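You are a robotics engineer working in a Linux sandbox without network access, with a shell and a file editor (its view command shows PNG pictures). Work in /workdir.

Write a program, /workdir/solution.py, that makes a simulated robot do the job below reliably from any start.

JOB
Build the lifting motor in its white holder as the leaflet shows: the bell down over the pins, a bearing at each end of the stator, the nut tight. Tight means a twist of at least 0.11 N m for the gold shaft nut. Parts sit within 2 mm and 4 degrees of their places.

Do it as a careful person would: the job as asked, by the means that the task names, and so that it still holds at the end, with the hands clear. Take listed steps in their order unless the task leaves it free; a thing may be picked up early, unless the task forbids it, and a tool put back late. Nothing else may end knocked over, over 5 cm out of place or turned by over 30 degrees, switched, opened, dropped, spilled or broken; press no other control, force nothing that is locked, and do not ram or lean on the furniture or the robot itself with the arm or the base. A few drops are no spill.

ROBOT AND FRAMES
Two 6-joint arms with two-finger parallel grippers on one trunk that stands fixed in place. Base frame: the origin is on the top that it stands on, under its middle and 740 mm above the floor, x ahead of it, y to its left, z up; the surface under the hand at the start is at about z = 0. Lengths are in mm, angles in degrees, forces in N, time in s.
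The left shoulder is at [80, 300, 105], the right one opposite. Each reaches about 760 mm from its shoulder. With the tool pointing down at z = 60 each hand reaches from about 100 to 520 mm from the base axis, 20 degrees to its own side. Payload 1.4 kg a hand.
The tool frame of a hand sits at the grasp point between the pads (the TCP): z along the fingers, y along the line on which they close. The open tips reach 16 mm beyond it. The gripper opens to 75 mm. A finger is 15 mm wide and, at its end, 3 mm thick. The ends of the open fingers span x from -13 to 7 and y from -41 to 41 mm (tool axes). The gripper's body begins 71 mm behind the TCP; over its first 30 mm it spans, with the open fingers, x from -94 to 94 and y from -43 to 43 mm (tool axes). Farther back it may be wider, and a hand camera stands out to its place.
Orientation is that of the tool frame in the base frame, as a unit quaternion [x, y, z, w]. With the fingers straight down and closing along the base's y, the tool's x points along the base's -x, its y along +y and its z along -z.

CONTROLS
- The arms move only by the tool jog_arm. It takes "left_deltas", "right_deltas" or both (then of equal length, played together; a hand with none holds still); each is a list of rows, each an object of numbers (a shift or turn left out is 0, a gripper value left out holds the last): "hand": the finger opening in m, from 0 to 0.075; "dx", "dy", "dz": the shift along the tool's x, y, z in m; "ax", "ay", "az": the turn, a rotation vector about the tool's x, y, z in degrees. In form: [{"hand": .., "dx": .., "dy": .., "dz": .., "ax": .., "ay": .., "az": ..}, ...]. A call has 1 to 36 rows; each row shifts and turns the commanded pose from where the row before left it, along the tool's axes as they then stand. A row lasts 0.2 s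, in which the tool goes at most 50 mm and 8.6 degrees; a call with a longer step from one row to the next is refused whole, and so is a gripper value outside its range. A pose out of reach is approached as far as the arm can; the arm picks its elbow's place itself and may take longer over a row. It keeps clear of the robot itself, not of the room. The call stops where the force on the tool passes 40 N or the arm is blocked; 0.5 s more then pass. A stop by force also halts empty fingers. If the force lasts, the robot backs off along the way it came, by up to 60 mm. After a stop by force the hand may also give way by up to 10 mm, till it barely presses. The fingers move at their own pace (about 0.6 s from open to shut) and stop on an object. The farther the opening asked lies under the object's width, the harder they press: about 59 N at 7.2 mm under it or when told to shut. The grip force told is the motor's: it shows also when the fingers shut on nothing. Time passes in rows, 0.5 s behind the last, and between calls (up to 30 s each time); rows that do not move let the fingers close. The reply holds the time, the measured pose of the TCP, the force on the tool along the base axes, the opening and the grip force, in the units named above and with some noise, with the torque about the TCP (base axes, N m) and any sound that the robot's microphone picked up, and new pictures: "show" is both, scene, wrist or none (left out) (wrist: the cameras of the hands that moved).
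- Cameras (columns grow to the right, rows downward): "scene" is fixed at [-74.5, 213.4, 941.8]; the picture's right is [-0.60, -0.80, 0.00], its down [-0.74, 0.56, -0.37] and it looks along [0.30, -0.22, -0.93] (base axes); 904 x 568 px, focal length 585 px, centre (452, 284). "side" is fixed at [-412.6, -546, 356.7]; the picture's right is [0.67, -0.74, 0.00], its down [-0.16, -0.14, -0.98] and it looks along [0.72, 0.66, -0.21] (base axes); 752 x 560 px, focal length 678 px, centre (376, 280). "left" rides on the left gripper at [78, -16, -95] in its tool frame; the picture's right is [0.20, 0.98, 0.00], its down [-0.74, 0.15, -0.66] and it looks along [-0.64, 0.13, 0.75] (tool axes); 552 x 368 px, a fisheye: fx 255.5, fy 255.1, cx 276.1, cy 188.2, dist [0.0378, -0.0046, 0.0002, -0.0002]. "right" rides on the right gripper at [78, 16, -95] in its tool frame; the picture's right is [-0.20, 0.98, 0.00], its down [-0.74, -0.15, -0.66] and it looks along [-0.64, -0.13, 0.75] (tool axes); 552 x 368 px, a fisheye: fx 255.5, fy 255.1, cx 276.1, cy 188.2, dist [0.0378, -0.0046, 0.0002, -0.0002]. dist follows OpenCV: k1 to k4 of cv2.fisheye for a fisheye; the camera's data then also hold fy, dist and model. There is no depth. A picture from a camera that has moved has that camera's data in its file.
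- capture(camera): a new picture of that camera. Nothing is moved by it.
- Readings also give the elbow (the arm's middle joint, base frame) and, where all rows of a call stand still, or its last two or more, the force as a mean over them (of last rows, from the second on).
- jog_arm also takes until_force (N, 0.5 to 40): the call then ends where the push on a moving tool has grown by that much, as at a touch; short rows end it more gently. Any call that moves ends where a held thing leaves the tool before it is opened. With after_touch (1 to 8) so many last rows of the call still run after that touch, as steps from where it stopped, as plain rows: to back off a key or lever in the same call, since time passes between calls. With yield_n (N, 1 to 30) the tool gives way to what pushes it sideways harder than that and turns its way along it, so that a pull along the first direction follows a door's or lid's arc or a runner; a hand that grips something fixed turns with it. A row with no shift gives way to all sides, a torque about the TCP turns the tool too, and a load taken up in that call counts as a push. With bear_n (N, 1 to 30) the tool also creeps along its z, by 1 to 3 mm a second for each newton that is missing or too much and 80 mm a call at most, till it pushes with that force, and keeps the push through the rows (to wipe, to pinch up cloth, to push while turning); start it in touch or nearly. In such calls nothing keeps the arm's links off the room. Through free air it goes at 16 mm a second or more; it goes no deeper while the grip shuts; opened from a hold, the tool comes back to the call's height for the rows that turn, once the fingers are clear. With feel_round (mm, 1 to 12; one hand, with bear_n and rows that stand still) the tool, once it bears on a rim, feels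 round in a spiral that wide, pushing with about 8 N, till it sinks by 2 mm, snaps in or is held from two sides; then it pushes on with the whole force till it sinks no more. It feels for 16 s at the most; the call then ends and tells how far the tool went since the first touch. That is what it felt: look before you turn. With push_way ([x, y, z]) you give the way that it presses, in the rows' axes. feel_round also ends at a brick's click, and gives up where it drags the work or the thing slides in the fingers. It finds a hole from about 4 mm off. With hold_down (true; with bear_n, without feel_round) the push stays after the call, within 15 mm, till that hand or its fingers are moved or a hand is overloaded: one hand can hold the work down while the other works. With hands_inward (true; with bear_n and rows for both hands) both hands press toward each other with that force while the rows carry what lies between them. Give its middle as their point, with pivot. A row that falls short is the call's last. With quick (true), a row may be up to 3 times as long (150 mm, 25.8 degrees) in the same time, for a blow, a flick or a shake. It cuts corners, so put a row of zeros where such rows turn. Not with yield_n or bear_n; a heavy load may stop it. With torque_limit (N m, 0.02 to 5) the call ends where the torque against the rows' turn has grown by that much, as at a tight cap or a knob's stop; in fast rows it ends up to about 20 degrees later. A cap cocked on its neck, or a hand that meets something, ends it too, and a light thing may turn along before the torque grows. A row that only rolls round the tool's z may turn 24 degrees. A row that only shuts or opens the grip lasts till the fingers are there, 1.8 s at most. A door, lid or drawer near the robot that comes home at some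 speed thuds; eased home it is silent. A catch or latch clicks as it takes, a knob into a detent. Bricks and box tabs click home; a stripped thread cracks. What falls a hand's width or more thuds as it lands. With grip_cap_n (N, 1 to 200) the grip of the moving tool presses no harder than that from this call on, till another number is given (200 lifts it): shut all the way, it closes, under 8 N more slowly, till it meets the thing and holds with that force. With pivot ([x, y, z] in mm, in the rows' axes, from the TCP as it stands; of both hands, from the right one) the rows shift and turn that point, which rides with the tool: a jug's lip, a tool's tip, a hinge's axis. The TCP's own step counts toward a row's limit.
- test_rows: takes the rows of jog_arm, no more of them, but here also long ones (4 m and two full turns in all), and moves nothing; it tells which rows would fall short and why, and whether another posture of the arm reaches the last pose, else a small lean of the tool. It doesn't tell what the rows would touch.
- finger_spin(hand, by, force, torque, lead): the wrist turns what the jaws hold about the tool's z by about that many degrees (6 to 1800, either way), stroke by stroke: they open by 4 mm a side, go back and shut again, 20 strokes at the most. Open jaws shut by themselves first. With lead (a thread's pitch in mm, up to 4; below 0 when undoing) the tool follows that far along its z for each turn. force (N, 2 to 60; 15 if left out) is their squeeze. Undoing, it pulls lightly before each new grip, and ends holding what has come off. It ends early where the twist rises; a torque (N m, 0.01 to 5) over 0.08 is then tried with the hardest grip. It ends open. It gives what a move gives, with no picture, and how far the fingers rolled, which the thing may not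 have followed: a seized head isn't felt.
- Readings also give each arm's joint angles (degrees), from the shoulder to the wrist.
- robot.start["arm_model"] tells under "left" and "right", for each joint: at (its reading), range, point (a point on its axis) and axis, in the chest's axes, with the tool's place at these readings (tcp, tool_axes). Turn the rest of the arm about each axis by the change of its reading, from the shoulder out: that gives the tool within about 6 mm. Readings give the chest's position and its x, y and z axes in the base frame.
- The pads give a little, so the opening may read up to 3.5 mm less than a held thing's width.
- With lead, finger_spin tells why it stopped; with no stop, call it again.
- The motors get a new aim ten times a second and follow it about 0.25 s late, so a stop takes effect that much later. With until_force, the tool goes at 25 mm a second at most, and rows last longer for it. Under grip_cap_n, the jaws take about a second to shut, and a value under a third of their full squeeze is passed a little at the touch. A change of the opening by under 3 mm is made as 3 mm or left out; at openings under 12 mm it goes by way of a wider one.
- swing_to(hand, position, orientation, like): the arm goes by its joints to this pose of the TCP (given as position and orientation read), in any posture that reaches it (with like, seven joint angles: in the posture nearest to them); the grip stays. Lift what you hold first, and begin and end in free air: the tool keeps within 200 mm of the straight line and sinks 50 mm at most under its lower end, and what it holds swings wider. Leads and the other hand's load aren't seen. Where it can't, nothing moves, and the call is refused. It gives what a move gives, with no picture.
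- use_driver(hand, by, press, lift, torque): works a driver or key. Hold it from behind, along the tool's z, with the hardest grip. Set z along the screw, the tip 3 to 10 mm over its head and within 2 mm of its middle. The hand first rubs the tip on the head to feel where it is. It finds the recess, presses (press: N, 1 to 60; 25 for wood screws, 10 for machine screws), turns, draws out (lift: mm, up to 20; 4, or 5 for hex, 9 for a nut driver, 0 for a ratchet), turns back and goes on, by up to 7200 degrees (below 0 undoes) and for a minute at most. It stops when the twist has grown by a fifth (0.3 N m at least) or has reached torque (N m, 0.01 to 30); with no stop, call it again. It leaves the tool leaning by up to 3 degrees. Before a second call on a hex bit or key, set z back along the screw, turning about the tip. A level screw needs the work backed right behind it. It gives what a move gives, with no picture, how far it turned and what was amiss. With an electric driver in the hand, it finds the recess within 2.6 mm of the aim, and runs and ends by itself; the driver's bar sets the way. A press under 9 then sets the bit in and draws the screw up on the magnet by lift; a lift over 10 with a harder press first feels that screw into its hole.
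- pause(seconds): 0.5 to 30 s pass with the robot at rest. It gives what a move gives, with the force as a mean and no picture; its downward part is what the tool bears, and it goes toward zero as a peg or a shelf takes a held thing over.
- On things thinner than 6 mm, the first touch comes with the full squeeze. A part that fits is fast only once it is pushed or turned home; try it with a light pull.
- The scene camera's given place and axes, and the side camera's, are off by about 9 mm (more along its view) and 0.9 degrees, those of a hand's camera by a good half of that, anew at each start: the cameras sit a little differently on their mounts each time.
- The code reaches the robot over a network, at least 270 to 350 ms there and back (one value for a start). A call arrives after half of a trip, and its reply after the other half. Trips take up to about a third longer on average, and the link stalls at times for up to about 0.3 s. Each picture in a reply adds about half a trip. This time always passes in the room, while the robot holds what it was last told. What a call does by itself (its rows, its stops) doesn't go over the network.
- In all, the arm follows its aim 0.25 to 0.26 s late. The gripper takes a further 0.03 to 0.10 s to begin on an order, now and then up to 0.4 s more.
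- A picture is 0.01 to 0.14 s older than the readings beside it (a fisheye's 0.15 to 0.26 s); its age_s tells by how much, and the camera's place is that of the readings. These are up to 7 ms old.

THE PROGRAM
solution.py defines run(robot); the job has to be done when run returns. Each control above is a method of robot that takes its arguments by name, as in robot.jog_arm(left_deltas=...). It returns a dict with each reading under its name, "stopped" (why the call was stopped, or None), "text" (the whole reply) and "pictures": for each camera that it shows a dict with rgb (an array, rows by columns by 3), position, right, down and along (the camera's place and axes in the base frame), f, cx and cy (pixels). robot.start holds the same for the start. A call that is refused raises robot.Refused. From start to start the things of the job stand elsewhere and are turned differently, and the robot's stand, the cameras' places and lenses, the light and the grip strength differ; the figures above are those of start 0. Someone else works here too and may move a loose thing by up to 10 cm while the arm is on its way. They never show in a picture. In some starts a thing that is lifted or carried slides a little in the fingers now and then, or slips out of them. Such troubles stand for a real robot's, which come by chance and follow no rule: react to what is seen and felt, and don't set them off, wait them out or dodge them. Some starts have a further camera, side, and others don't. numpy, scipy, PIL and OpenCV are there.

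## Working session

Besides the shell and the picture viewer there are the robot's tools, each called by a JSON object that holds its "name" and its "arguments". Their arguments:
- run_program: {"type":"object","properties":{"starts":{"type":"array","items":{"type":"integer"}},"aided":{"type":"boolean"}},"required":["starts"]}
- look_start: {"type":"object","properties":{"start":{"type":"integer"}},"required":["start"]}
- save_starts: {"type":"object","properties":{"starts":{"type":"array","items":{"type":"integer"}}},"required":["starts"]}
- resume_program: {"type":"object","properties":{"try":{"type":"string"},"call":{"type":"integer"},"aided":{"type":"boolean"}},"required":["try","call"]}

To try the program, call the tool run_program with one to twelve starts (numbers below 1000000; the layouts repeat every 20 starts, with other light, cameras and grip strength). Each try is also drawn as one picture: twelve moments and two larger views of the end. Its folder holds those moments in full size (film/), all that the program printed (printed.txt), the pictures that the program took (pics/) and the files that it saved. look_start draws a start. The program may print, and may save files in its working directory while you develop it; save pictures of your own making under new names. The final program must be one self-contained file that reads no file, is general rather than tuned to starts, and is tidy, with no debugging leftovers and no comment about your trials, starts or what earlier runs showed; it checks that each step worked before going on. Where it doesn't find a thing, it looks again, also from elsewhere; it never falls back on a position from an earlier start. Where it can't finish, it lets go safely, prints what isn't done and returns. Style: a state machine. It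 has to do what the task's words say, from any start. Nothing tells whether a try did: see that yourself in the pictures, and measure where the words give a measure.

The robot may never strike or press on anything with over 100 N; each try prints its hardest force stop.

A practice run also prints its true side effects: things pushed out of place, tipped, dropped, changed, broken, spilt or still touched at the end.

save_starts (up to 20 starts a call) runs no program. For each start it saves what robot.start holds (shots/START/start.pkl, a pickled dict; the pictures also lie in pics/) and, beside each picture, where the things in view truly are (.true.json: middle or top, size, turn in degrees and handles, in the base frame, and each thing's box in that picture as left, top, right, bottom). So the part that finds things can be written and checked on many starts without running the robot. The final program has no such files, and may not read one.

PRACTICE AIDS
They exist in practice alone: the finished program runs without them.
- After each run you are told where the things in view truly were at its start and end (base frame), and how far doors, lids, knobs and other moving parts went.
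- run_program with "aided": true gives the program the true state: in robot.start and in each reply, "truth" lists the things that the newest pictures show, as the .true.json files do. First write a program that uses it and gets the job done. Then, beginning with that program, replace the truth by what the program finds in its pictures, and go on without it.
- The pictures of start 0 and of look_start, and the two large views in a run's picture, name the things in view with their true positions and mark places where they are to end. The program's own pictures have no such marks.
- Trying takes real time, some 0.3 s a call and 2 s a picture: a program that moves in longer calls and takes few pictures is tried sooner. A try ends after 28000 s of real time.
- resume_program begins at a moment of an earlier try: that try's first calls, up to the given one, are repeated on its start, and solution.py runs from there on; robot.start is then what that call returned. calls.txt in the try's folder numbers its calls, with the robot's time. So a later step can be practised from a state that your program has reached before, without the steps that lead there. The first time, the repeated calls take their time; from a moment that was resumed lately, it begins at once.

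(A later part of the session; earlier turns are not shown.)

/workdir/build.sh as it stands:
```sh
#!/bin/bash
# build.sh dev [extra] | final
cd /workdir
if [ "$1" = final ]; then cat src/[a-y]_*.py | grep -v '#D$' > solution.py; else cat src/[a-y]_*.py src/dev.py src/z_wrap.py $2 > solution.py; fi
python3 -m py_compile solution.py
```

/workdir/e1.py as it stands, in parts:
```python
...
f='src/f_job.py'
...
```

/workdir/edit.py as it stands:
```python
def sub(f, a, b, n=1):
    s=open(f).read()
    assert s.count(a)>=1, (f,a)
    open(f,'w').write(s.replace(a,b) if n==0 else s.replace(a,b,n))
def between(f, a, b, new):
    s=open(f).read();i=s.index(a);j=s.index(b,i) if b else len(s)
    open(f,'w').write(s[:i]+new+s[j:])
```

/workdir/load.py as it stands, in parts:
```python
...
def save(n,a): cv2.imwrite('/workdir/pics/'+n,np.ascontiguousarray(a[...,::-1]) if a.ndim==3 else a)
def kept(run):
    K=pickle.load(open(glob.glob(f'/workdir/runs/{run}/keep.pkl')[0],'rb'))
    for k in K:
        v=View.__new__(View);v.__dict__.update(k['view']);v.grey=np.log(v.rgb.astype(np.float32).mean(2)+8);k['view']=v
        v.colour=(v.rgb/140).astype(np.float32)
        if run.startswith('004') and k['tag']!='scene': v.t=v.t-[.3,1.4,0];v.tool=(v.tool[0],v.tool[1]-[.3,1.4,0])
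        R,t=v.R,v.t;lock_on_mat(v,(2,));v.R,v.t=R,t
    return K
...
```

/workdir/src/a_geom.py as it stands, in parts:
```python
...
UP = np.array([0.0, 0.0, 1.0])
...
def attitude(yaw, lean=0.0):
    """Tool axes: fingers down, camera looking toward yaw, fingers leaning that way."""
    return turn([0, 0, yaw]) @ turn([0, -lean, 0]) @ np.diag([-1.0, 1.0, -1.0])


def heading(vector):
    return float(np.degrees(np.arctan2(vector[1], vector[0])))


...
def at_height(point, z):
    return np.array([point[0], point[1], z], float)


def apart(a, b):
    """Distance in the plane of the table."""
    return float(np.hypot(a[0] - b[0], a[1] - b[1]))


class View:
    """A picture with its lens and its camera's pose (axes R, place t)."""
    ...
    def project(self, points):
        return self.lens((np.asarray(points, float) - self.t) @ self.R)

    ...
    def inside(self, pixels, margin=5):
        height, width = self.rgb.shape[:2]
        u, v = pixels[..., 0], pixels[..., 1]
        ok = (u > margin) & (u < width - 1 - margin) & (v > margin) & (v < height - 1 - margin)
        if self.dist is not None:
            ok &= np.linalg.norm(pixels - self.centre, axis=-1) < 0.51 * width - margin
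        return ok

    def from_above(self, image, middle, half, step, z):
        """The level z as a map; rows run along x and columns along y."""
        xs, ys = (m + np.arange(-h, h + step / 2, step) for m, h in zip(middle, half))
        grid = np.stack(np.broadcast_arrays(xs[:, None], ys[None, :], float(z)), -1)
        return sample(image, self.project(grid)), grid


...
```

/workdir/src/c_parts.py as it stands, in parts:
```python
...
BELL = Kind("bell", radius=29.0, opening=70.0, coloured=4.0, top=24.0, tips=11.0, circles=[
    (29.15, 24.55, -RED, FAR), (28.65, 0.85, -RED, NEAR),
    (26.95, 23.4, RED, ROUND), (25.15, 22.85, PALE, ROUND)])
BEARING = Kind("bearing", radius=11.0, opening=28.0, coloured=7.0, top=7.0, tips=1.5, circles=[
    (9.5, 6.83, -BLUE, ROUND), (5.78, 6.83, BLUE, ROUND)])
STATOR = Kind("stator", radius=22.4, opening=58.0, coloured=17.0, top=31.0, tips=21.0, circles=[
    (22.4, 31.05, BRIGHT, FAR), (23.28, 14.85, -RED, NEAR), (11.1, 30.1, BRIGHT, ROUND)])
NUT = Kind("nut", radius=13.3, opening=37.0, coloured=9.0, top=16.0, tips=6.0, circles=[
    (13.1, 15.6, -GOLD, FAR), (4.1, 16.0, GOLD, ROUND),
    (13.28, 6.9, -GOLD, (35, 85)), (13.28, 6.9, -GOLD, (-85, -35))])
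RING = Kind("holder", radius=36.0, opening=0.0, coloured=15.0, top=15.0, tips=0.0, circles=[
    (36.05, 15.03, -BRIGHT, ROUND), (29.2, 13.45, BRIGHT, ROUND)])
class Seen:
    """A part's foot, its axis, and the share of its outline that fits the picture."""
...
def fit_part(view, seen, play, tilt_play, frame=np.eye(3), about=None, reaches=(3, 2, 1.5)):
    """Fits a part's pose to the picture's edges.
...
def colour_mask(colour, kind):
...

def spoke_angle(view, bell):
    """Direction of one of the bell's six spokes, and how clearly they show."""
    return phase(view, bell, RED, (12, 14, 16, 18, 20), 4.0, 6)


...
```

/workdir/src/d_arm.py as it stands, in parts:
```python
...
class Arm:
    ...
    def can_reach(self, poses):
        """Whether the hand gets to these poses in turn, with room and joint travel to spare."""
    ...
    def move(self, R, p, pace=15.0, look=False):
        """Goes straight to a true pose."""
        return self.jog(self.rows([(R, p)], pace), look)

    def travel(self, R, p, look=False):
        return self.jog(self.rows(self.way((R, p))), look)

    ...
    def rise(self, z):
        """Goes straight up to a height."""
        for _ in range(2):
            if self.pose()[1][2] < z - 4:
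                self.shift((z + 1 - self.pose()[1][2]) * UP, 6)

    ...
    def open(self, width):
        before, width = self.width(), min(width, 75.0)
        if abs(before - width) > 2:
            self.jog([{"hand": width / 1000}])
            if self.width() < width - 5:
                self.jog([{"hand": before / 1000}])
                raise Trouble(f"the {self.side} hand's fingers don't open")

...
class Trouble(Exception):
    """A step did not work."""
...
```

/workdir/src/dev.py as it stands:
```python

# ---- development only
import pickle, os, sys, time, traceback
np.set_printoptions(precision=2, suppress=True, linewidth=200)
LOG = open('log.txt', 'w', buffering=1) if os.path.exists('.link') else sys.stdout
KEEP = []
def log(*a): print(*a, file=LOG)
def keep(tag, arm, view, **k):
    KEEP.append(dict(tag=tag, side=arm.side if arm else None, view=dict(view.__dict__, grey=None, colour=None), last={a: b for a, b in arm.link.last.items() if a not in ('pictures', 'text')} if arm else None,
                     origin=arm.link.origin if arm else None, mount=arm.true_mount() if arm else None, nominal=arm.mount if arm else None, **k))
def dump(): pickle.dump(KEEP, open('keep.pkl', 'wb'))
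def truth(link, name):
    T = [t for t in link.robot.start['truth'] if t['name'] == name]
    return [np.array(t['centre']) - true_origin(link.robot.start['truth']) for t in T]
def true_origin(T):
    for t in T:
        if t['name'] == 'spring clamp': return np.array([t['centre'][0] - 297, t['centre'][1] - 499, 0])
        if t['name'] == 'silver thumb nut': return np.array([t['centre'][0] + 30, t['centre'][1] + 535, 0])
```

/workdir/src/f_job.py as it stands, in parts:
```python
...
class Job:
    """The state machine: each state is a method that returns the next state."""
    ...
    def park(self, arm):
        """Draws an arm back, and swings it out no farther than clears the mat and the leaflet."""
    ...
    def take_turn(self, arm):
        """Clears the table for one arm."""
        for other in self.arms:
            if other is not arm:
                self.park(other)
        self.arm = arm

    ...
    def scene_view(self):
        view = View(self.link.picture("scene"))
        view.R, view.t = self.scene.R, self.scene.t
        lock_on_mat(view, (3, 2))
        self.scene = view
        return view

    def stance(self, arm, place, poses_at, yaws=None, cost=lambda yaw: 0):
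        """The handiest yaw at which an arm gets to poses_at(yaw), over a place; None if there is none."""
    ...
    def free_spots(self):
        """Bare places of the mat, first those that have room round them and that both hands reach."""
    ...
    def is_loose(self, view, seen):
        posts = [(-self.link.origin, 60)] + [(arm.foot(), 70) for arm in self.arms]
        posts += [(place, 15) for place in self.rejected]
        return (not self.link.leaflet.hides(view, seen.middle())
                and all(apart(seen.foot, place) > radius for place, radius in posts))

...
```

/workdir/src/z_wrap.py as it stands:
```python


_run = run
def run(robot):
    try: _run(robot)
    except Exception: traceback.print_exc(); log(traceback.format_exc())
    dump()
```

View /workdir/pics/m.png

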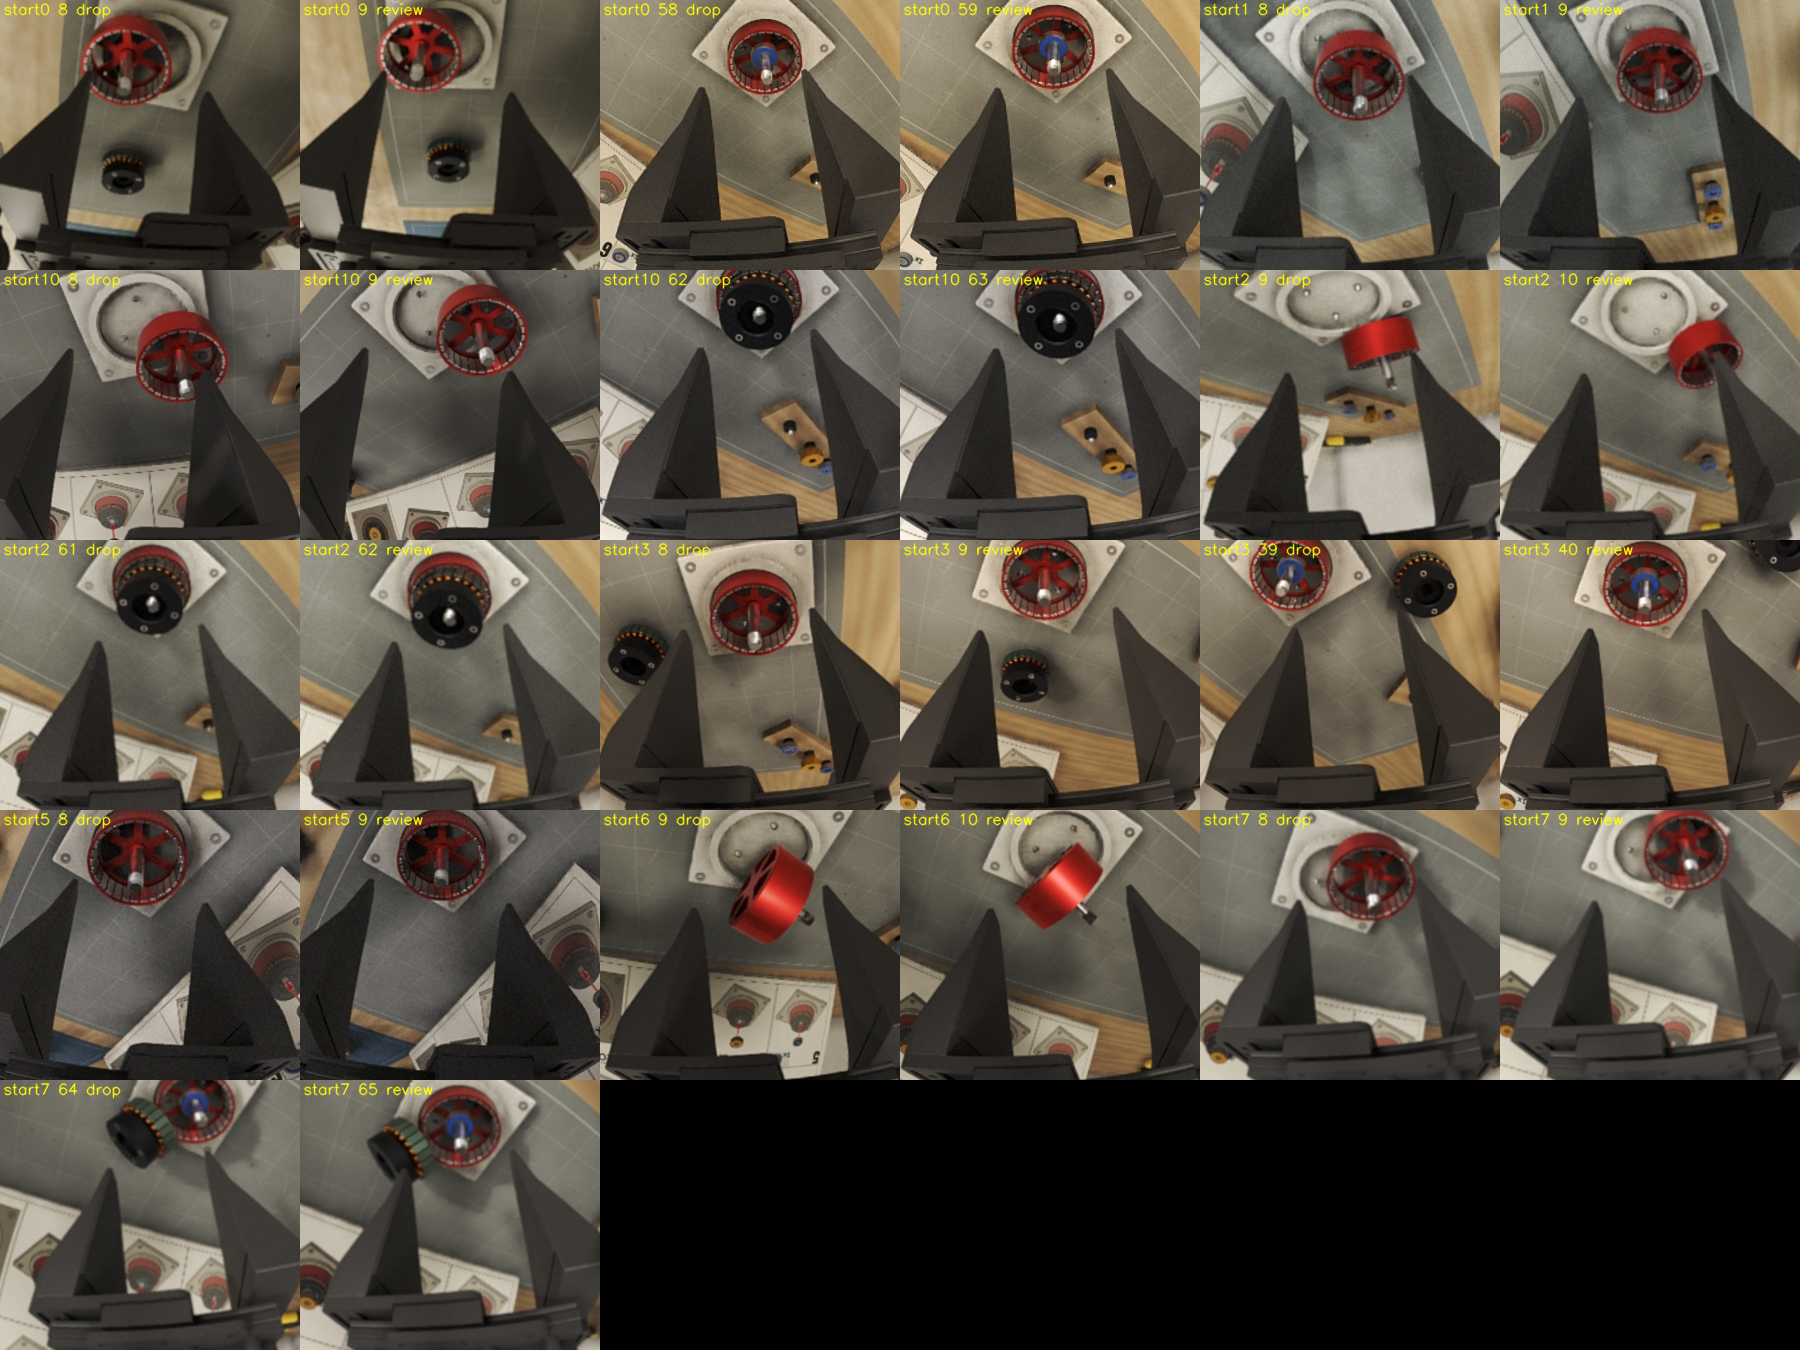

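View /workdir/runs/020_start1/film.png

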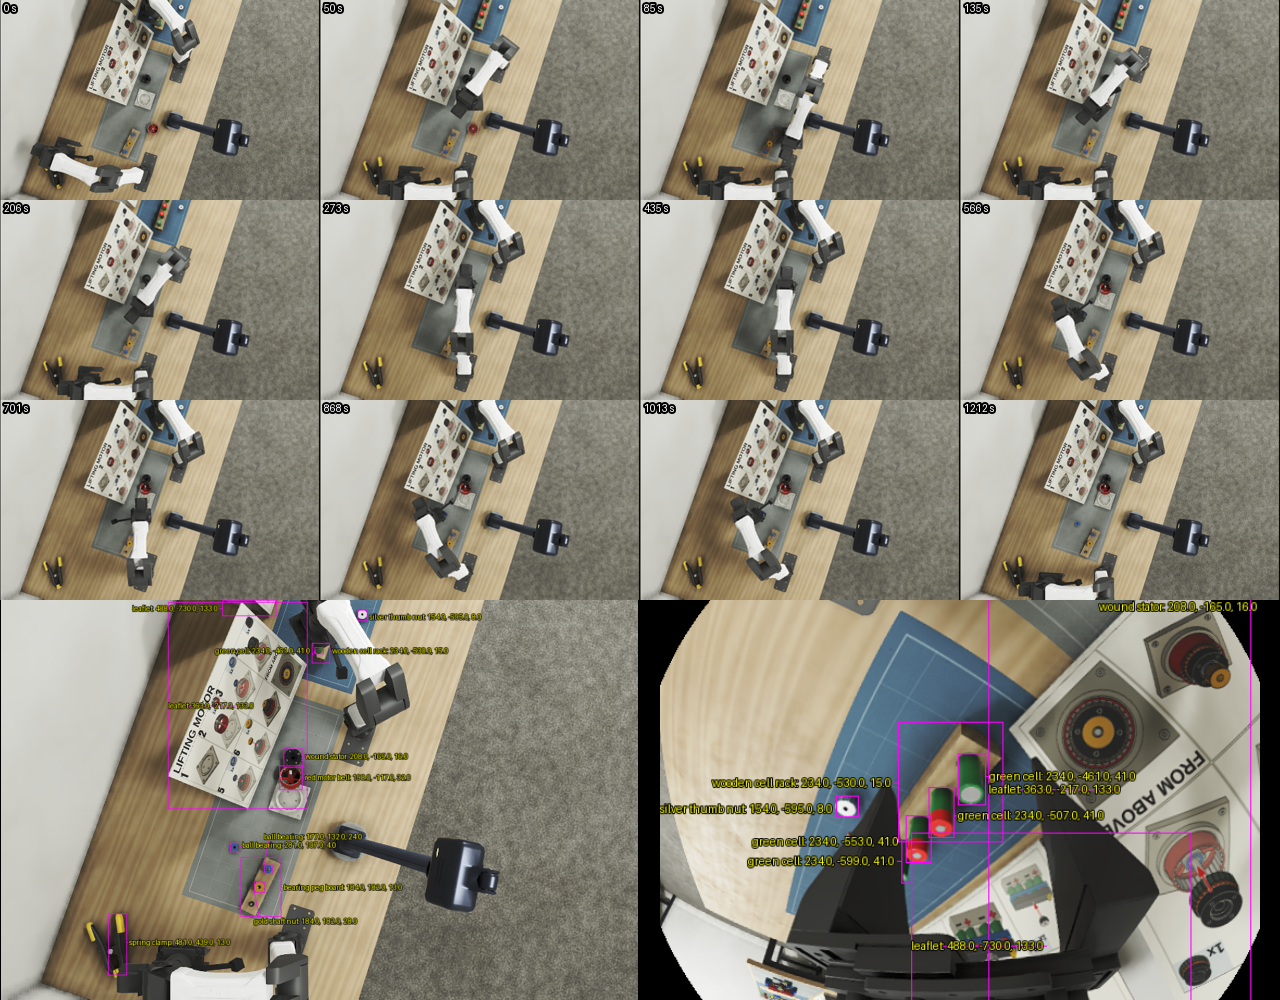

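```bash
cd /workdir && grep -v settle runs/020_start1/log.txt | sed -n '/INJECT/,$p' | cut -c1-150 | grep -v '^ *watch' | head -120 | awk '{$1=$1};1' | paste -sd'|' | fold -w 4000
```

```text
INJECT bell [ 0. -0. 0.] [-1.5 2.56 50.58]|lock False 157 0.75 0.8 0.2|TROUBLE the bell slipped out of the fingers|97.7 recover 48|100.0 review 50|lock False 130 0.84 0.5 0.3|review [-0.17 -1.36 6.07] 0.16875|near [(array([-2.4, 15.7, 15.4]), 1, 0.97), (array([-2.4, 15.7, 15.3]), 1, 0.95), (array([-2.4, 15.7, 15.3]), 1, 0.95)] True True|103.3 plan 53|plan right lean 0 yaw 0.0 68.79392801406051 [ 0. 102. 0.]|103.3 approach 55|lock False 162 0.81 1.2 0.4|near [(array([-2.3, 15.9, 15.2]), 0, 0.93), (array([-2.3, 15.9, 15.2]), 0, 0.92), (array([-2.3, 15.9, 15.2]), 0, 0.91)] True True|109.8 grip 57|lock False 158 0.81 1.1 0.2|pre [-2.34 16.21 14.78] 0.9 [ 1.33 -0.55 0.41] True|lock False 138 0.78 1.2 0.2|pre [-2.65 15.79 15.25] 0.79375 [1.29 0.82 0.37] True|lock False 120 0.77 0.3 0.1|gripped [-2.49 15.89 15.07] 0.74375 56.9 [-2.42 16.53 40.58]|129.9 lift 72|lock False 123 0.77 0.6 0.2|lock False 137 0.78 0.5 0.1|135.1 set_down 74|lock False 142 0.80 0.4 0.2|lock False 132 0.82 0.5 0.1|touch_down stopped in row 13 (right hand): the force on the tool changed by as much as was asked; the commanded pose now lies on the row's line, as|lock False 116 0.77 1.4 0.2|151.5 find 83|found [(array([ -0.6, 103.4, 0. ]), 0.75)]|156.8 plan 85|plan right lean 0 yaw 0.0 80.67926231494867 [0. 0. 8.]|156.8 approach 87|lock False 171 0.89 1.1 0.1|near [(array([-59.4, 121.6, 0. ]), 0, 0.95)] True False|165.4 plan 89|plan right lean 0 yaw 0.0 80.67926231494867 [0. 0. 8.]|165.4 approach 91|lock False 152 0.85 1.4 0.1|near [(array([-59.3, 121.6, 0. ]), 0, 0.96)] True False|168.3 grip 92|lock False 135 0.87 0.7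 0.3|pre [-59.45 121.68 0.03] 0.89375 [-0.81 -0.29 1.62] True|lock False 106 0.80 0.9 0.1|pre [-59.5 121.68 0.05] 0.75 [ 1.05 0.03 -0.91] True|lock False 120 0.84 1.0 0.2|gripped [-58.58 121.33 0.05] 0.75625 56.3 [-58.74 121.54 24.15]|180.3 lift 102|lock False 114 0.81 0.5 0.1|lock False 138 0.80 0.5 0.2|185.8 carry 104|lock False 104 0.76 1.8 0.7|189.2 align 106|lock False 124 0.84 0.5 0.2|spokes off 0.5691415764629504|lock False 119 0.83 1.0 0.2|spokes off 1.018686509039508|200.2 lower 117|lock False 112 0.82 0.5 0.1|lower 3.5 push 2.1 stuck 0|lock False 113 0.77 0.6 0.2|lower 1.4 push 2.4 stuck 0|lock False 115 0.87 0.2 0.1|lower 1.1 push 2.6 stuck 1|lock False 113 0.84 0.8 0.2|lower 0.9 push 2.0 stuck 0|lock False 105 0.84 0.2 0.2|lower 1.5 push 2.9 stuck 1|lock False 109 0.77 0.7 0.2|lower 0.6 push 2.9 stuck 2|lock False 112 0.77 0.1 0.2|lower 0.6 push 2.8 stuck 3|lock False 105 0.77 0.4 0.4|lower 0.7 push 2.0 stuck 0|lock False 102 0.82 0.1 0.1|lower 3.1 push 3.4 stuck 0|218.2 release 126|223.9 check 129|lock False 136 0.82 0.3 0.1|CHECK [-0.15 0.76 7.55] [ 0.04 -0.48] 0.925 -0.44786146297930784|axis [-0.13 0.38 0. ]|225.2 find 130|found [(array([ 6.2, 291.2, 20. ]), 1.0), (array([ -7. , 192.1, 20. ]), 1.0), (array([ 7.9, 294.3, -0. ]), 1.0), (array([ -5.5, 193.7, -0. ])|231.4 plan 132|plan left lean 0 yaw -40.0 -71.01789712879105 [-0.13 0.38 17.5 ]|231.4 approach 134|lock False 174 0.97 1.6 1.1|near [(array([ 6.5, 291.5, 20. ]), 0, 1.0)] True False|239.6 grip 136|lock False 149 0.93 0.7 0.2|pre [ 6.36 291.48 20.02] 0.9508196721311475 [ 0.3 -1. 1.28] True|lock False 141 0.95 0.9 0.4|pre [ 6.43 291.64 20.02] 0.9836065573770492 [ 0.06 -0.69 -0.86] True|lock False 136 0.93 0.5 0.2|gripped [ 6.21 291.78 20.03] 0.7868852459016393 20.8 [ 6.38 291.29 35.12]|246.7 lift 142|lock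 False 146 0.96 0.7 0.1|lock False 143 0.93 0.8 0.1|252.1 carry 144|lock False 114 0.99 1.6 0.9|256.8 align 146|lock False 110 0.96 0.2 0.2|lock False 109 0.96 0.5 0.1|lock False 111 1.00 0.9 0.1|272.8 lower 162|lock False 106 0.98 0.4 0.2|lower 5.8 push 1.9 stuck 0|lock False 99 0.97 0.4 0.1|lower 3.9 push 1.2 stuck 0|lock False 93 0.98 0.9 0.2|lower 8.8 push 2.1 stuck 0|lock False 86 0.98 0.7 0.2|lower 7.9 push 3.0 stuck 0|lock False 83 0.98 0.1 0.1|lower 7.0 push 3.6 stuck 0|lock False 75 0.94 0.5 0.2|lower 6.4 push 3.1 stuck 0|lock False 73 0.99 0.7 0.1|lower 6.9 push 2.0 stu
ck 0|288.9 release 169
```

```bash
cd /workdir && grep -v 'settle\|lock' runs/020_start1/log.txt | sed -n '/288.9 release/,$p' | cut -c1-125 | awk '{$1=$1};1' | sed 's/^watch \(\[[^]]*\]\).*still\( [^ ]* [^ ]*\).*/w\1\2/' | head -150 | paste -sd'|' | fold -w 4000; python3 - <<'E'
import sys;sys.path.insert(0,'/workdir')
from load import *
K=kept('020_start1');print([(i,k['tag']) for i,k in enumerate(K) if k['tag']!='watch'])
E
```

```text
288.9 release 169|295.9 check 173|CHECK [ 0.11 0.18 17.42] [-0.41 0.54] 0.9344262295081968 2.4239556250684444|297.2 press_home 174|317.1 check 181|CHECK [ 0.2 0.41 17.86] [-1.83 0.78] 0.8688524590163934 2.8611300379858022|318.4 press_home 182|337.2 check 188|CHECK [ 0.31 0.15 17.31] [-1.02 1.25] 0.9016393442622951 2.3137389509026036|338.5 take_again 189|340.6 grip 190|pre [ 0.23 0. 15.94] 0.7868852459016393 [0.06 1.77 1.32] True|pre [ 0.27 0.53 16.67] 0.7213114754098361 [ 0.52 0.12 -0.3 ] True|gripped [ 0.13 -0.67 16.27] 0.6229508196721312 20.8 [ 0.61 0.58 32.29]|w[ 0.13 -0.67 16.27] 0.01 0.64|349.0 lift 197|w[ 0. -0.24 23.16] 0.24 0.66|w[ 0.36 -0.89 59.53] 0.23 0.72|354.9 carry 199|w[ 2.88 2.13 70.38] 0.41 0.64|357.1 align 201|w[-1.36 -0.14 62.32] 0.23 0.66|w[-0.62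 0.29 60.31] 0.21 0.69|372.5 lower 216|w[-0. -0.25 56.18] 0.46 0.69|lower 5.8 push 1.7 stuck 0|w[ 0.03 0.23 51.19] 0.20 0.70|lower 4.1 push 0.8 stuck 0|w[ 0.15 0.08 43.09] 0.21 0.67|lower 9.2 push 1.9 stuck 0|w[ 0.12 0.2 38.87] 0.22 0.69|lower 8.1 push 5.8 stuck 0|w[ 0.07 0.18 34.98] 0.31 0.66|lower 4.2 push 6.1 stuck 0|w[ 0.08 0.14 30.92] 0.16 0.59|lower 3.9 push 5.9 stuck 0|w[ 0.1 0.16 25.44] 0.29 0.69|lower 4.1 push 4.5 stuck 0|w[ 0.1 0.13 20.53] 0.23 0.69|lower 5.5 push 5.1 stuck 0|w[ 0.07 0.18 16.7 ] 0.31 0.67|lower 3.7 push 5.0 stuck 0|392.4 release 225|397.9 check 228|CHECK [-0.2 0.22 18.03] [-0.39 0.53] 0.9180327868852459 3.0337305383190056|399.1 press_home 229|418.3 check 235|CHECK [ 0.16 0.46 17.98] [-0.65 0.96] 0.9016393442622951 2.9803887176712607|419.6 press_home 236|439.6 check 243|CHECK [ 0.07 0.22 17.08] [-0.33 0.75] 0.9180327868852459 2.081935612349948|440.9 take_again 244|442.8 grip 245|pre [-0.11 0.59 16.67] 0.6885245901639344 [-0.16 0.78 -0.52] True|pre [-0.13 -0.54 17.32] 0.6065573770491803 [-0.14 0.61 -1.57] True|gripped [-0.65 1.34 18.59] 0.5901639344262295 20.6 [ 0.57 1.61 34.74]|w[-0.65 1.34 18.59] 0.05 0.56|465.7 lift 265|w[-0.39 0.51 28.78] 0.12 0.69|w[-0.16 -0.07 61.31] 0.11 0.61|471.6 carry 267|w[ 1.16 -0.72 70.94] 0.19 0.59|473.8 align 269|w[-0.46 0.9 61.86] 0.17 0.57|w[-0.53 0.66 58.6 ] 0.08 0.61|482.7 lower 278|w[-0.61 0.95 52.97] 0.07 0.69|lower 5.8 push 0.2 stuck 0|w[-0.55 0.95 49.86] 0.13 0.61|lower 9.8 push 6.9 stuck 0|w[-0.55 0.94 49.79] 0.10 0.69|lower 3.1 push 9.9 stuck 1|w[-0.52 0.94 49.8 ] 0.05 0.67|lower 0.0 push 9.9 stuck 2|w[-0.51 0.91 49.86] 0.05 0.66|lower 0.0 push 10.0 stuck 3|w[-0.32 0.8 49.79] 0.04 0.70|lower 0.0 push 9.9 stuck 4|w[-0.31 0.86 49.79] 0.15 0.74|lower 0.0 push 9.9 stuck 5|w[-0.32 0.88 49.86] 0.04 0.75|lower 0.0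 push 10.0 stuck 6|w[-0.35 0.88 49.82] 0.09 0.64|lower 0.0 push 9.9 stuck 7|w[-0.35 0.86 49.84] 0.19 0.70|lower 0.0 push 10.0 stuck 8|w[-0.31 0.82 49.97] 0.16 0.69|lower 0.0 push 10.1 stuck 9|w[-0.21 0.52 50.1 ] 0.13 0.67|lower 0.0 push 10.2 stuck 10|w[-0.27 0.74 50.01] 0.12 0.67|lower 0.0 push 10.1 stuck 11|w[-0.27 0.9 49.92] 0.17 0.56|lower 0.0 push 10.0 stuck 12|w[-0.24 0.95 49.85] 0.15 0.66|lower 0.0 push 10.0 stuck 13|w[-0.26 1.02 49.76] 0.16 0.66|lower 0.0 push 9.9 stuck 14|w[-0.25 0.99 49.75] 0.04 0.61|lower 0.0 push 9.9 stuck 15|w[-0.36 1.01 49.72] 0.18 0.61|lower 0.0 push 9.9 stuck 16|w[-0.4 0.96 49.73] 0.13 0.61|lower 0.0 push 9.9 stuck 17|w[-0.31 0.15 50.39] 0.15 0.66|lower 0.0 push 10.5 stuck 18|w[-0.12 -0.62 50.83] 0.06 0.74|lower 0.0 push 10.9 stuck 19|TROUBLE the bearing doesn't go down past 51 mm|527.3 recover 300|527.3 set_down 300|w[ 0.49 99.02 66.98] 0.13 0.61|w[ 1.91 101.06 31.74] 0.10 0.62|touch_down stopped in row 12 (left hand): the force on the tool changed by as much as was asked; the commanded pose now li|w[ 2.49 101.13 4.54] 0.16 0.59|w[ 33.34 101.34 68.48] 0.11 0.62|w[ 38.76 102.39 32.78] 0.34 0.61|touch_down stopped in row 13 (left hand): the force on the tool changed by as much as was asked; the commanded pose now li|w[ 39.59 103.84 4.73] 0.05 0.64|w[ 70.88 106.22 71.32] 0.18 0.57|w[ 71.71 105.64 33.79] 0.16 0.57|touch_down stopped in row 13 (left hand): the force on t
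he tool changed by as much as was asked; the commanded pose now li|w[ 72.29 106.27 4.62] 0.20 0.59|w[ 67.19 145.23 68.89] 0.21 0.61|w[ 66.65 143.34 32.52] 0.20 0.57|touch_down stopped in row 13 (left hand): the force on the tool changed by as much as was asked; the commanded pose now li|w[ 65.78 143.57 4.58] 0.21 0.54|w[ 92.28 163.07 69.94] 0.22 0.57|w[ 94.96 165.99 32.21] 0.24 0.59|touch_down stopped in row 12 (left hand): the force on the tool changed by as much as was asked; the commanded pose now li|w[ 94.36 166.42 4.93] 0.21 0.59|TROUBLE there is no bare place for the bearing|595.5 recover 330|595.5 set_down 330|w[ -0.47 105.16 65.88] 0.18 0.61|w[ 1.38 101.52 31.15] 0.21 0.59|touch_down stopped in row 12 (left hand): the force on the tool changed by as much as was asked; the commanded pose now li|w[ 1.71 100.58 4.7 ] 0.06 0.62|w[ 31.51 100.79 68.26] 0.05 0.66|w[ 36. 102.19 33.29] 0.15 0.67|touch_down stopped in row 13 (left hand): the force on the tool changed by as much as was asked; the commanded pose now li|w[ 36.84 102.8 4.72] 0.19 0.62|w[ 72.72 106.99 72.35] 0.19 0.57|w[ 72.81 106.92 31.56] 0.21 0.57|touch_down stopped in row 12 (left hand): the force on the tool changed by as much as was asked; the commanded pose now li|w[ 72.48 107.12 4.62] 0.17 0.57|w[ 66.28 141.65 69.69] 0.22 0.56|w[ 65.65 142.46 31.88] 0.29 0.57|touch_down stopped in row 12 (left hand): the force on the tool changed by as much as was asked; the commanded pose now li|w[ 65.01 142.99 4.69] 0.24 0.56
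[(0, 'hover'), (1, 'pre'), (2, 'pre'), (3, 'grip'), (8, 'drop'), (9, 'review'), (10, 'hover'), (11, 'pre'), (12, 'pre'), (13, 'grip'), (20, 'hover'), (21, 'hover'), (22, 'pre'), (23, 'pre'), (24, 'grip'), (40, 'check'), (41, 'hover'), (42, 'pre'), (43, 'pre'), (44, 'grip'), (59, 'check'), (60, 'check'), (61, 'check'), (62, 'pre'), (63, 'pre'), (64, 'grip'), (80, 'check'), (81, 'check'), (82, 'check'), (83, 'pre'), (84, 'pre'), (85, 'grip')]
```

```bash
cd /workdir && cat > chk.py <<'E'
from load import *
import re
from multiprocessing import Pool
def one(d):
    out=[]
    L=open(d+'/log.txt').read()
    ch=re.findall(r'CHECK \[(.*?)\] \[.*?\] (\S+) (\S+)',L)
    K=[k for k in kept(d.split('/')[-1]) if k['tag']=='check']
    for k,c in zip(K,ch):
        foot=np.array(c[0].split(),float);seat=round(foot[2]-float(c[2]),1);v=k['view']
        kind={8:BELL,40:BEARING,47.7:NUT}.get(seat) or (BEARING if fit_part(v,Seen(BEARING,foot),(1,1,1),1).quality>fit_part(v,Seen(STATOR,foot),(1,1,1),1).quality else STATOR)
        ring=fit_part(v,Seen(RING,np.zeros(3)),(2,2,.05),.1)
        bell=fit_part(v,Seen(BELL,8*UP),(2,2,.05),.1)
        bz=fit_part(v,Seen(BELL,8*UP),(2,2,3),.1)
        fs=[fit_part(v,Seen(kind,at_height(bell.foot,z)),(.2,.2,3),3) for z in (seat-2,seat,seat+2,seat+4)];f=max(fs,key=lambda s:s.quality)
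        out.append((kind.name,seat,d[5:],k['side'][0],float(c[2]),f.foot[2]-seat,f.quality,*ring.foot[:2],ring.quality,*bell.foot[:2],bell.quality,bz.foot[2]-8))
    return out
if __name__=='__main__':
    R=sum(Pool(8).map(one,[d for p in('016','017','018','020') for d in sorted(glob.glob(f'runs/{p}*')) if os.path.exists(d+'/keep.pkl')]),[])
    pickle.dump(R,open('chk.pkl','wb'))
    for key in sorted({r[:2] for r in R}):
        A=np.array([r[4:] for r in R if r[:2]==key]);print(key,len(A));print('  mean',A.mean(0));print('  std ',A.std(0));print('  min ',A.min(0));print('  max ',A.max(0))
    for r in R:
        if abs(r[4])>1.3 or abs(r[5])>1.3: print(r[:4],np.array(r[4:]))
E
nproc; time python3 chk.py
```

```text
2
Still running in the background as job /tmp/bash_jobs.1000/7446771667da (pid 4406).
```

```bash
cd /workdir; top -bn1 | head -18; free -m
```

```text
top - 16:50:45 up  3:42,  0 users,  load average: 0.00, 0.19, 0.62
Tasks: 91 total, 1 running, 90 sleep, 0 d-sleep, 0 stopped, 0 zombie
%Cpu(s):  0.0 us,  0.0 sy,  0.0 ni,100.0 id,  0.0 wa,  0.0 hi,  0.0 si,  0.0 st 
MiB Mem :   3984.7 total,   3062.7 free,    991.9 used,    108.2 buff/cache     
MiB Swap:      0.0 total,      0.0 free,      0.0 used.   2992.9 avail Mem 

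  PID USER      PR  NI    VIRT    RES    SHR S  %CPU  %MEM     TIME+ COMMAND
    1 root      10 -10   65880  13592   9960 S   0.0   0.3   1:27.22 process_a+
    2 root      20   0       0      0      0 S   0.0   0.0   0:00.00 kthreadd
    3 root      20   0       0      0      0 S   0.0   0.0   0:00.00 pool_work+
    4 root       0 -20       0      0      0 I   0.0   0.0   0:00.00 kworker/R+
    5 root       0 -20       0      0      0 I   0.0   0.0   0:00.00 kworker/R+
    6 root       0 -20       0      0      0 I   0.0   0.0   0:00.00 kworker/R+
    7 root       0 -20       0      0      0 I   0.0   0.0   0:00.00 kworker/R+
    8 root       0 -20       0      0      0 I   0.0   0.0   0:00.00 kworker/R+
   10 root       0 -20       0      0      0 I   0.0   0.0   0:00.00 kworker/0+
   13 root       0 -20       0      0      0 I   0.0   0.0   0:00.00 kworker/R+
   14 root      20   0       0      0      0 S   0.0   0.0   0:00.05 ksoftirqd+
               total        used        free      shared  buff/cache   available
Mem:            3984         991        3062          13         108        2992
Swap:              0           0           0
```

```bash
cd /workdir && kill -- -$(cat /tmp/bash_jobs.1000/7446771667da/pid); python3 - <<'E'
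from edit import *
sub('load.py',"def kept(run):","def kept(run,tags=None):")
sub('load.py',"    for k in K:\n        v=View.__new__","    if tags: K=[k for k in K if k['tag'] in tags]\n    for k in K:\n        v=View.__new__")
sub('chk.py',"[k for k in kept(d.split('/')[-1]) if k['tag']=='check']","kept(d.split('/')[-1],['check'])")
sub('chk.py',"sum(Pool(8).map(one,[d for p in('016','017','018','020') for d in sorted(glob.glob(f'runs/{p}*')) if os.path.exists(d+'/keep.pkl')]),[])","sum(map(one,[d for p in('016','017','018','020') for d in sorted(glob.glob(f'runs/{p}*')) if os.path.exists(d+'/keep.pkl')]),[])")
E
export OMP_NUM_THREADS=1 OPENBLAS_NUM_THREADS=1; time python3 chk.py
```

```text
('bearing', np.float64(15.0)) 34
  mean [ 0.71  0.33  0.87 -0.42  0.04  0.29 -0.13 -0.06  0.8  -0.31]
  std  [1.22 0.27 0.05 0.56 0.35 0.03 0.32 0.56 0.06 0.22]
  min  [-1.37 -0.12  0.67 -1.36 -0.76  0.23 -0.85 -0.77  0.68 -0.66]
  max  [3.03 0.79 0.93 0.26 0.96 0.35 0.49 0.9  0.9  0.22]
('bearing', np.float64(40.0)) 26
  mean [ 0.48  0.33  0.88 -0.14 -0.16  0.27  0.19 -0.15  0.43 -0.35]
  std  [1.66 1.89 0.06 0.46 0.54 0.05 0.32 0.37 0.07 0.66]
  min  [-1.56 -2.42  0.82 -1.15 -1.5   0.2  -0.39 -1.22  0.26 -1.85]
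  max  [4.39 4.6  1.   0.25 1.35 0.42 0.79 0.51 0.55 0.79]
('bell', np.float64(8.0)) 33
  mean [-0.22  0.12  0.84 -0.28 -0.34  0.31 -0.12 -0.02  0.77  0.03]
  std  [1.55 1.12 0.05 0.53 0.61 0.05 0.34 0.4  0.13 1.38]
  min  [-1.74 -0.59  0.71 -1.31 -1.27  0.21 -0.62 -0.79  0.38 -0.98]
  max  [4.49 3.7  0.93 0.99 1.61 0.42 0.53 0.67 0.89 4.42]
('nut', np.float64(47.7)) 20
  mean [-0.08 -0.08  0.65 -0.25 -0.36  0.27  0.12 -0.04  0.48 -0.12]
  std  [0.47 0.55 0.07 0.44 0.53 0.05 0.11 0.16 0.03 0.45]
  min  [-1.05 -1.35  0.5  -1.02 -1.26  0.2  -0.07 -0.27  0.42 -1.07]
  max  [0.79 0.75 0.77 0.43 1.2  0.44 0.4  0.36 0.55 0.63]
('stator', np.float64(15.0)) 26
  mean [ 1.17  0.86  0.81 -0.56 -0.61  0.3   0.09  0.14  0.47  0.08]
  std  [2.34 1.98 0.14 0.45 0.48 0.03 0.38 0.38 0.05 0.32]
  min  [-0.34 -0.81  0.26 -1.23 -1.36  0.21 -0.6  -0.89  0.39 -0.36]
  max  [9.4  8.17 0.92 0.13 0.2  0.36 1.16 0.86 0.57 0.98]
('bearing', np.float64(40.0), '016_start2', 'l') [-0.37 -1.66  0.82 -0.04  0.08  0.21  0.39  0.02  0.36 -1.76]
('bell', np.float64(8.0), '016_start5', 'l') [-1.58 -0.43  0.8   0.   -0.26  0.31 -0.48  0.18  0.71 -0.5 ]
('bell', np.float64(8.0), '017_start10', 'l') [-1.4  -0.39  0.83  0.11  0.    0.29 -0.28  0.27  0.76 -0.35]
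('bearing', np.float64(40.0), '017_start10', 'l') [ 2.77  2.08  0.97  0.07 -0.    0.29  0.1  -0.26  0.36 -1.2 ]
('bearing', np.float64(40.0), '017_start10', 'l') [-0.94 -1.56  0.87 -0.13 -0.14  0.26  0.11 -0.32  0.36 -1.01]
('bearing', np.float64(40.0), '017_start11', 'r') [ 4.27  4.6   1.    0.03  0.11  0.23  0.05  0.23  0.45 -0.27]
('bearing', np.float64(40.0), '017_start4', 'l') [ 1.73  3.27  0.89  0.21  1.35  0.29 -0.02  0.32  0.48  0.21]
('bearing', np.float64(15.0), '017_start9', 'r') [-1.37  0.21  0.87 -0.26 -0.52  0.3  -0.83 -0.76  0.68 -0.18]
('bearing', np.float64(40.0), '017_start9', 'r') [ 2.21  2.42  1.   -0.86 -0.82  0.3   0.61  0.25  0.36 -0.63]
('bearing', np.float64(40.0), '017_start9', 'r') [-1.56 -1.97  0.87 -0.99 -0.8   0.33  0.71  0.    0.4   0.77]
('bearing', np.float64(40.0), '018_start13', 'r') [ 3.89  3.98  0.98 -1.13 -0.69  0.42 -0.21  0.07  0.47  0.79]
('stator', np.float64(15.0), '018_start14', 'r') [ 1.37  1.5   0.92 -0.77 -0.89  0.31  0.22 -0.11  0.51  0.55]
('bearing', np.float64(40.0), '018_start14', 'l') [-1.38  0.02  0.85  0.13 -0.03  0.2  -0.08  0.51  0.42  0.22]
('bell', np.float64(8.0), '018_start15', 'l') [-1.46 -0.35  0.83 -0.54 -0.24  0.25 -0.5   0.22  0.74 -0.68]
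('bearing', np.float64(40.0), '018_start15', 'l') [-0.07 -1.7   0.85  0.16  0.1   0.25  0.67 -0.3   0.38 -0.95]
('bearing', np.float64(15.0), '018_start16', 'l') [ 1.75  0.18  0.89  0.05 -0.07  0.26  0.05 -0.45  0.79 -0.47]
('bearing', np.float64(40.0), '018_start16', 'l') [ 4.39  4.04  1.    0.12 -0.1   0.25 -0.06 -0.42  0.43 -0.5 ]
('bearing', np.float64(40.0), '018_start7', 'l') [-0.32 -2.42  0.84  0.25  0.22  0.25  0.79 -1.22  0.31 -1.85]
('nut', np.float64(47.7), '018_start7', 'r') [-0.04 -1.35  0.59 -1.   -0.37  0.26  0.4  -0.14  0.54 -1.07]
('bearing', np.float64(15.0), '020_start0', 'l') [ 1.67  0.57  0.92  0.06  0.04  0.25  0.16 -0.3   0.89 -0.61]
('bearing', np.float64(15.0), '020_start1', 'l') [ 2.42  0.79  0.92  0.14  0.18  0.25  0.06 -0.66  0.9  -0.36]
('bearing', np.float64(15.0), '020_start1', 'l') [ 2.86  0.74  0.85 -0.63  0.93  0.3   0.06 -0.6   0.86 -0.36]
('bearing', np.float64(15.0), '020_start1', 'l') [ 2.31  0.66  0.9  -0.5   0.96  0.3   0.09 -0.58  0.86 -0.57]
('bearing', np.float64(15.0), '020_start1', 'l') [ 3.03  0.68  0.89 -1.09  0.49  0.34  0.18 -0.7   0.87 -0.14]
('bearing', np.float64(15.0), '020_start1', 'l') [ 2.98  0.56  0.9  -1.21  0.63  0.34  0.06 -0.72  0.84 -0.48]
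('bearing', np.float64(15.0), '020_start1', 'l') [ 2.08  0.18  0.92 -0.96  0.65  0.31  0.12 -0.77  0.89 -0.26]
('stator', np.float64(15.0), '020_start10', 'r') [ 9.4   6.51  0.26 -0.46 -1.17  0.33 -0.56 -0.13  0.44 -0.24]
('bell', np.float64(8.0), '020_start2', 'l') [-1.3  -0.25  0.81 -1.    0.2   0.29 -0.43  0.38  0.8  -0.34]
('stator', np.float64(15.0), '020_start2', 'r') [ 8.94  8.17  0.44 -1.22 -0.45  0.33  0.02  0.41  0.46  0.2 ]
('bearing', np.float64(15.0), '020_start3', 'r') [ 1.57  0.46  0.89 -0.96 -0.76  0.3  -0.18  0.29  0.84 -0.03]
('bell', np.float64(8.0), '020_start5', 'l') [ 4.25  3.44  0.83 -0.1  -0.08  0.36  0.37 -0.79  0.41  4.23]
('bell', np.float64(8.0), '020_start5', 'l') [ 4.49  3.7   0.83  0.41 -0.03  0.38  0.53 -0.72  0.39  4.42]
('bell', np.float64(8.0), '020_start5', 'l') [ 4.38  3.6   0.8   0.14 -0.18  0.42  0.41 -0.73  0.38  4.39]
('bell', np.float64(8.0), '020_start5', 'l') [-1.74 -0.34  0.8  -0.1  -0.26  0.36 -0.59  0.23  0.71 -0.6 ]
('bearing', np.float64(15.0), '020_start5', 'l') [ 2.37  0.37  0.84 -1.36 -0.01  0.29  0.1  -0.61  0.82 -0.35]
real	0m35.533s
user	0m32.496s
sys	0m1.783s
```

```bash
cd /workdir && cat > e2.py <<'E'
from edit import *
f='src/c_parts.py'
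sub(f,'''def spoke_angle(view, bell):''','''def newcomers(before, now, kind, middle, half):
    """Places, best first, where a patch of a part's colour shows that an earlier view hasn't."""
    (old, _), (new, grid) = (view.from_above(view.colour, middle, half, 2, kind.radius / 2) for view in (before, now))
    changed = np.abs(np.log((new + 0.2) / (old + 0.2))).max(-1) > 0.3
    mask = changed & colour_mask(new, kind) & now.inside(now.project(grid))
    score = cv2.GaussianBlur(mask.astype(np.float32), (0, 0), kind.radius / 4)
    best = (score == cv2.dilate(score, np.ones((int(kind.radius),) * 2))) & (score > 0.15)
    log('   newcomers', grid[best], score[best])  #D
    return [at_height(place, 0) for place in grid[best][np.argsort(-score[best])]]


def spoke_angle(view, bell):''')
E
python3 e2.py; cat > exp_lay.py <<'E'

# experiment: lay parts on their sides and look at them
ORDER = [0, 2, 4]
def carry(self):
    arm, hold = self.arm, self.arm.hold
    rng = np.random.default_rng(int(self.link.robot.start['pictures']['scene']['rgb'].sum()) + self.done)
    before = self.scene
    keep('before', None, before)
    arm.rise(115)
    for spot in self.free_spots():
        for lean in (75, 65, 55):
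            def poses_at(yaw): return [(attitude(yaw, lean), at_height(spot, z)) for z in (115, 78)]
            yaw = self.stance(arm, spot, poses_at)
            if yaw is not None: break
        if yaw is not None: break
    else: raise Trouble('no way to lay')
    arm.travel(*poses_at(yaw)[0]); arm.move(*poses_at(yaw)[1])
    log('LAY', hold.kind.name, spot, yaw, lean)
    arm.hold = None; arm.open(75); arm.rise(130); arm.travel(attitude(yaw, 10), at_height(spot, 135))
    for a in self.arms: self.park(a)
    now = self.scene_view(); keep('after', None, now, kind=hold.kind.name)
    places = newcomers(before, now, hold.kind, np.array([200, 0, 0]) - self.link.origin, (350, 460))
    places = [p for p in places if self.is_loose(now, Seen(hold.kind, p))]
    for place in places[:1]:
        arm = min(self.arms, key=lambda a: apart(a.foot(), place)); self.take_turn(arm); arm.open(75)
        b = heading(place - arm.foot())
        for d in (0, -80, 80):
            pose = attitude(b + d, 0), at_height(place, 110)
            if arm.can_reach([pose]):
                keep('lying', arm, arm.travel(*pose, look=True), kind=hold.kind.name, place=place)
    ORDER.pop(0); self.troubles = 0
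    if not ORDER: return self.clear
    self.done = ORDER[0]
    return self.find
Job.carry = carry
Job.set_down = carry
E
./build.sh dev exp_lay.py
```

```text
(no output)
```

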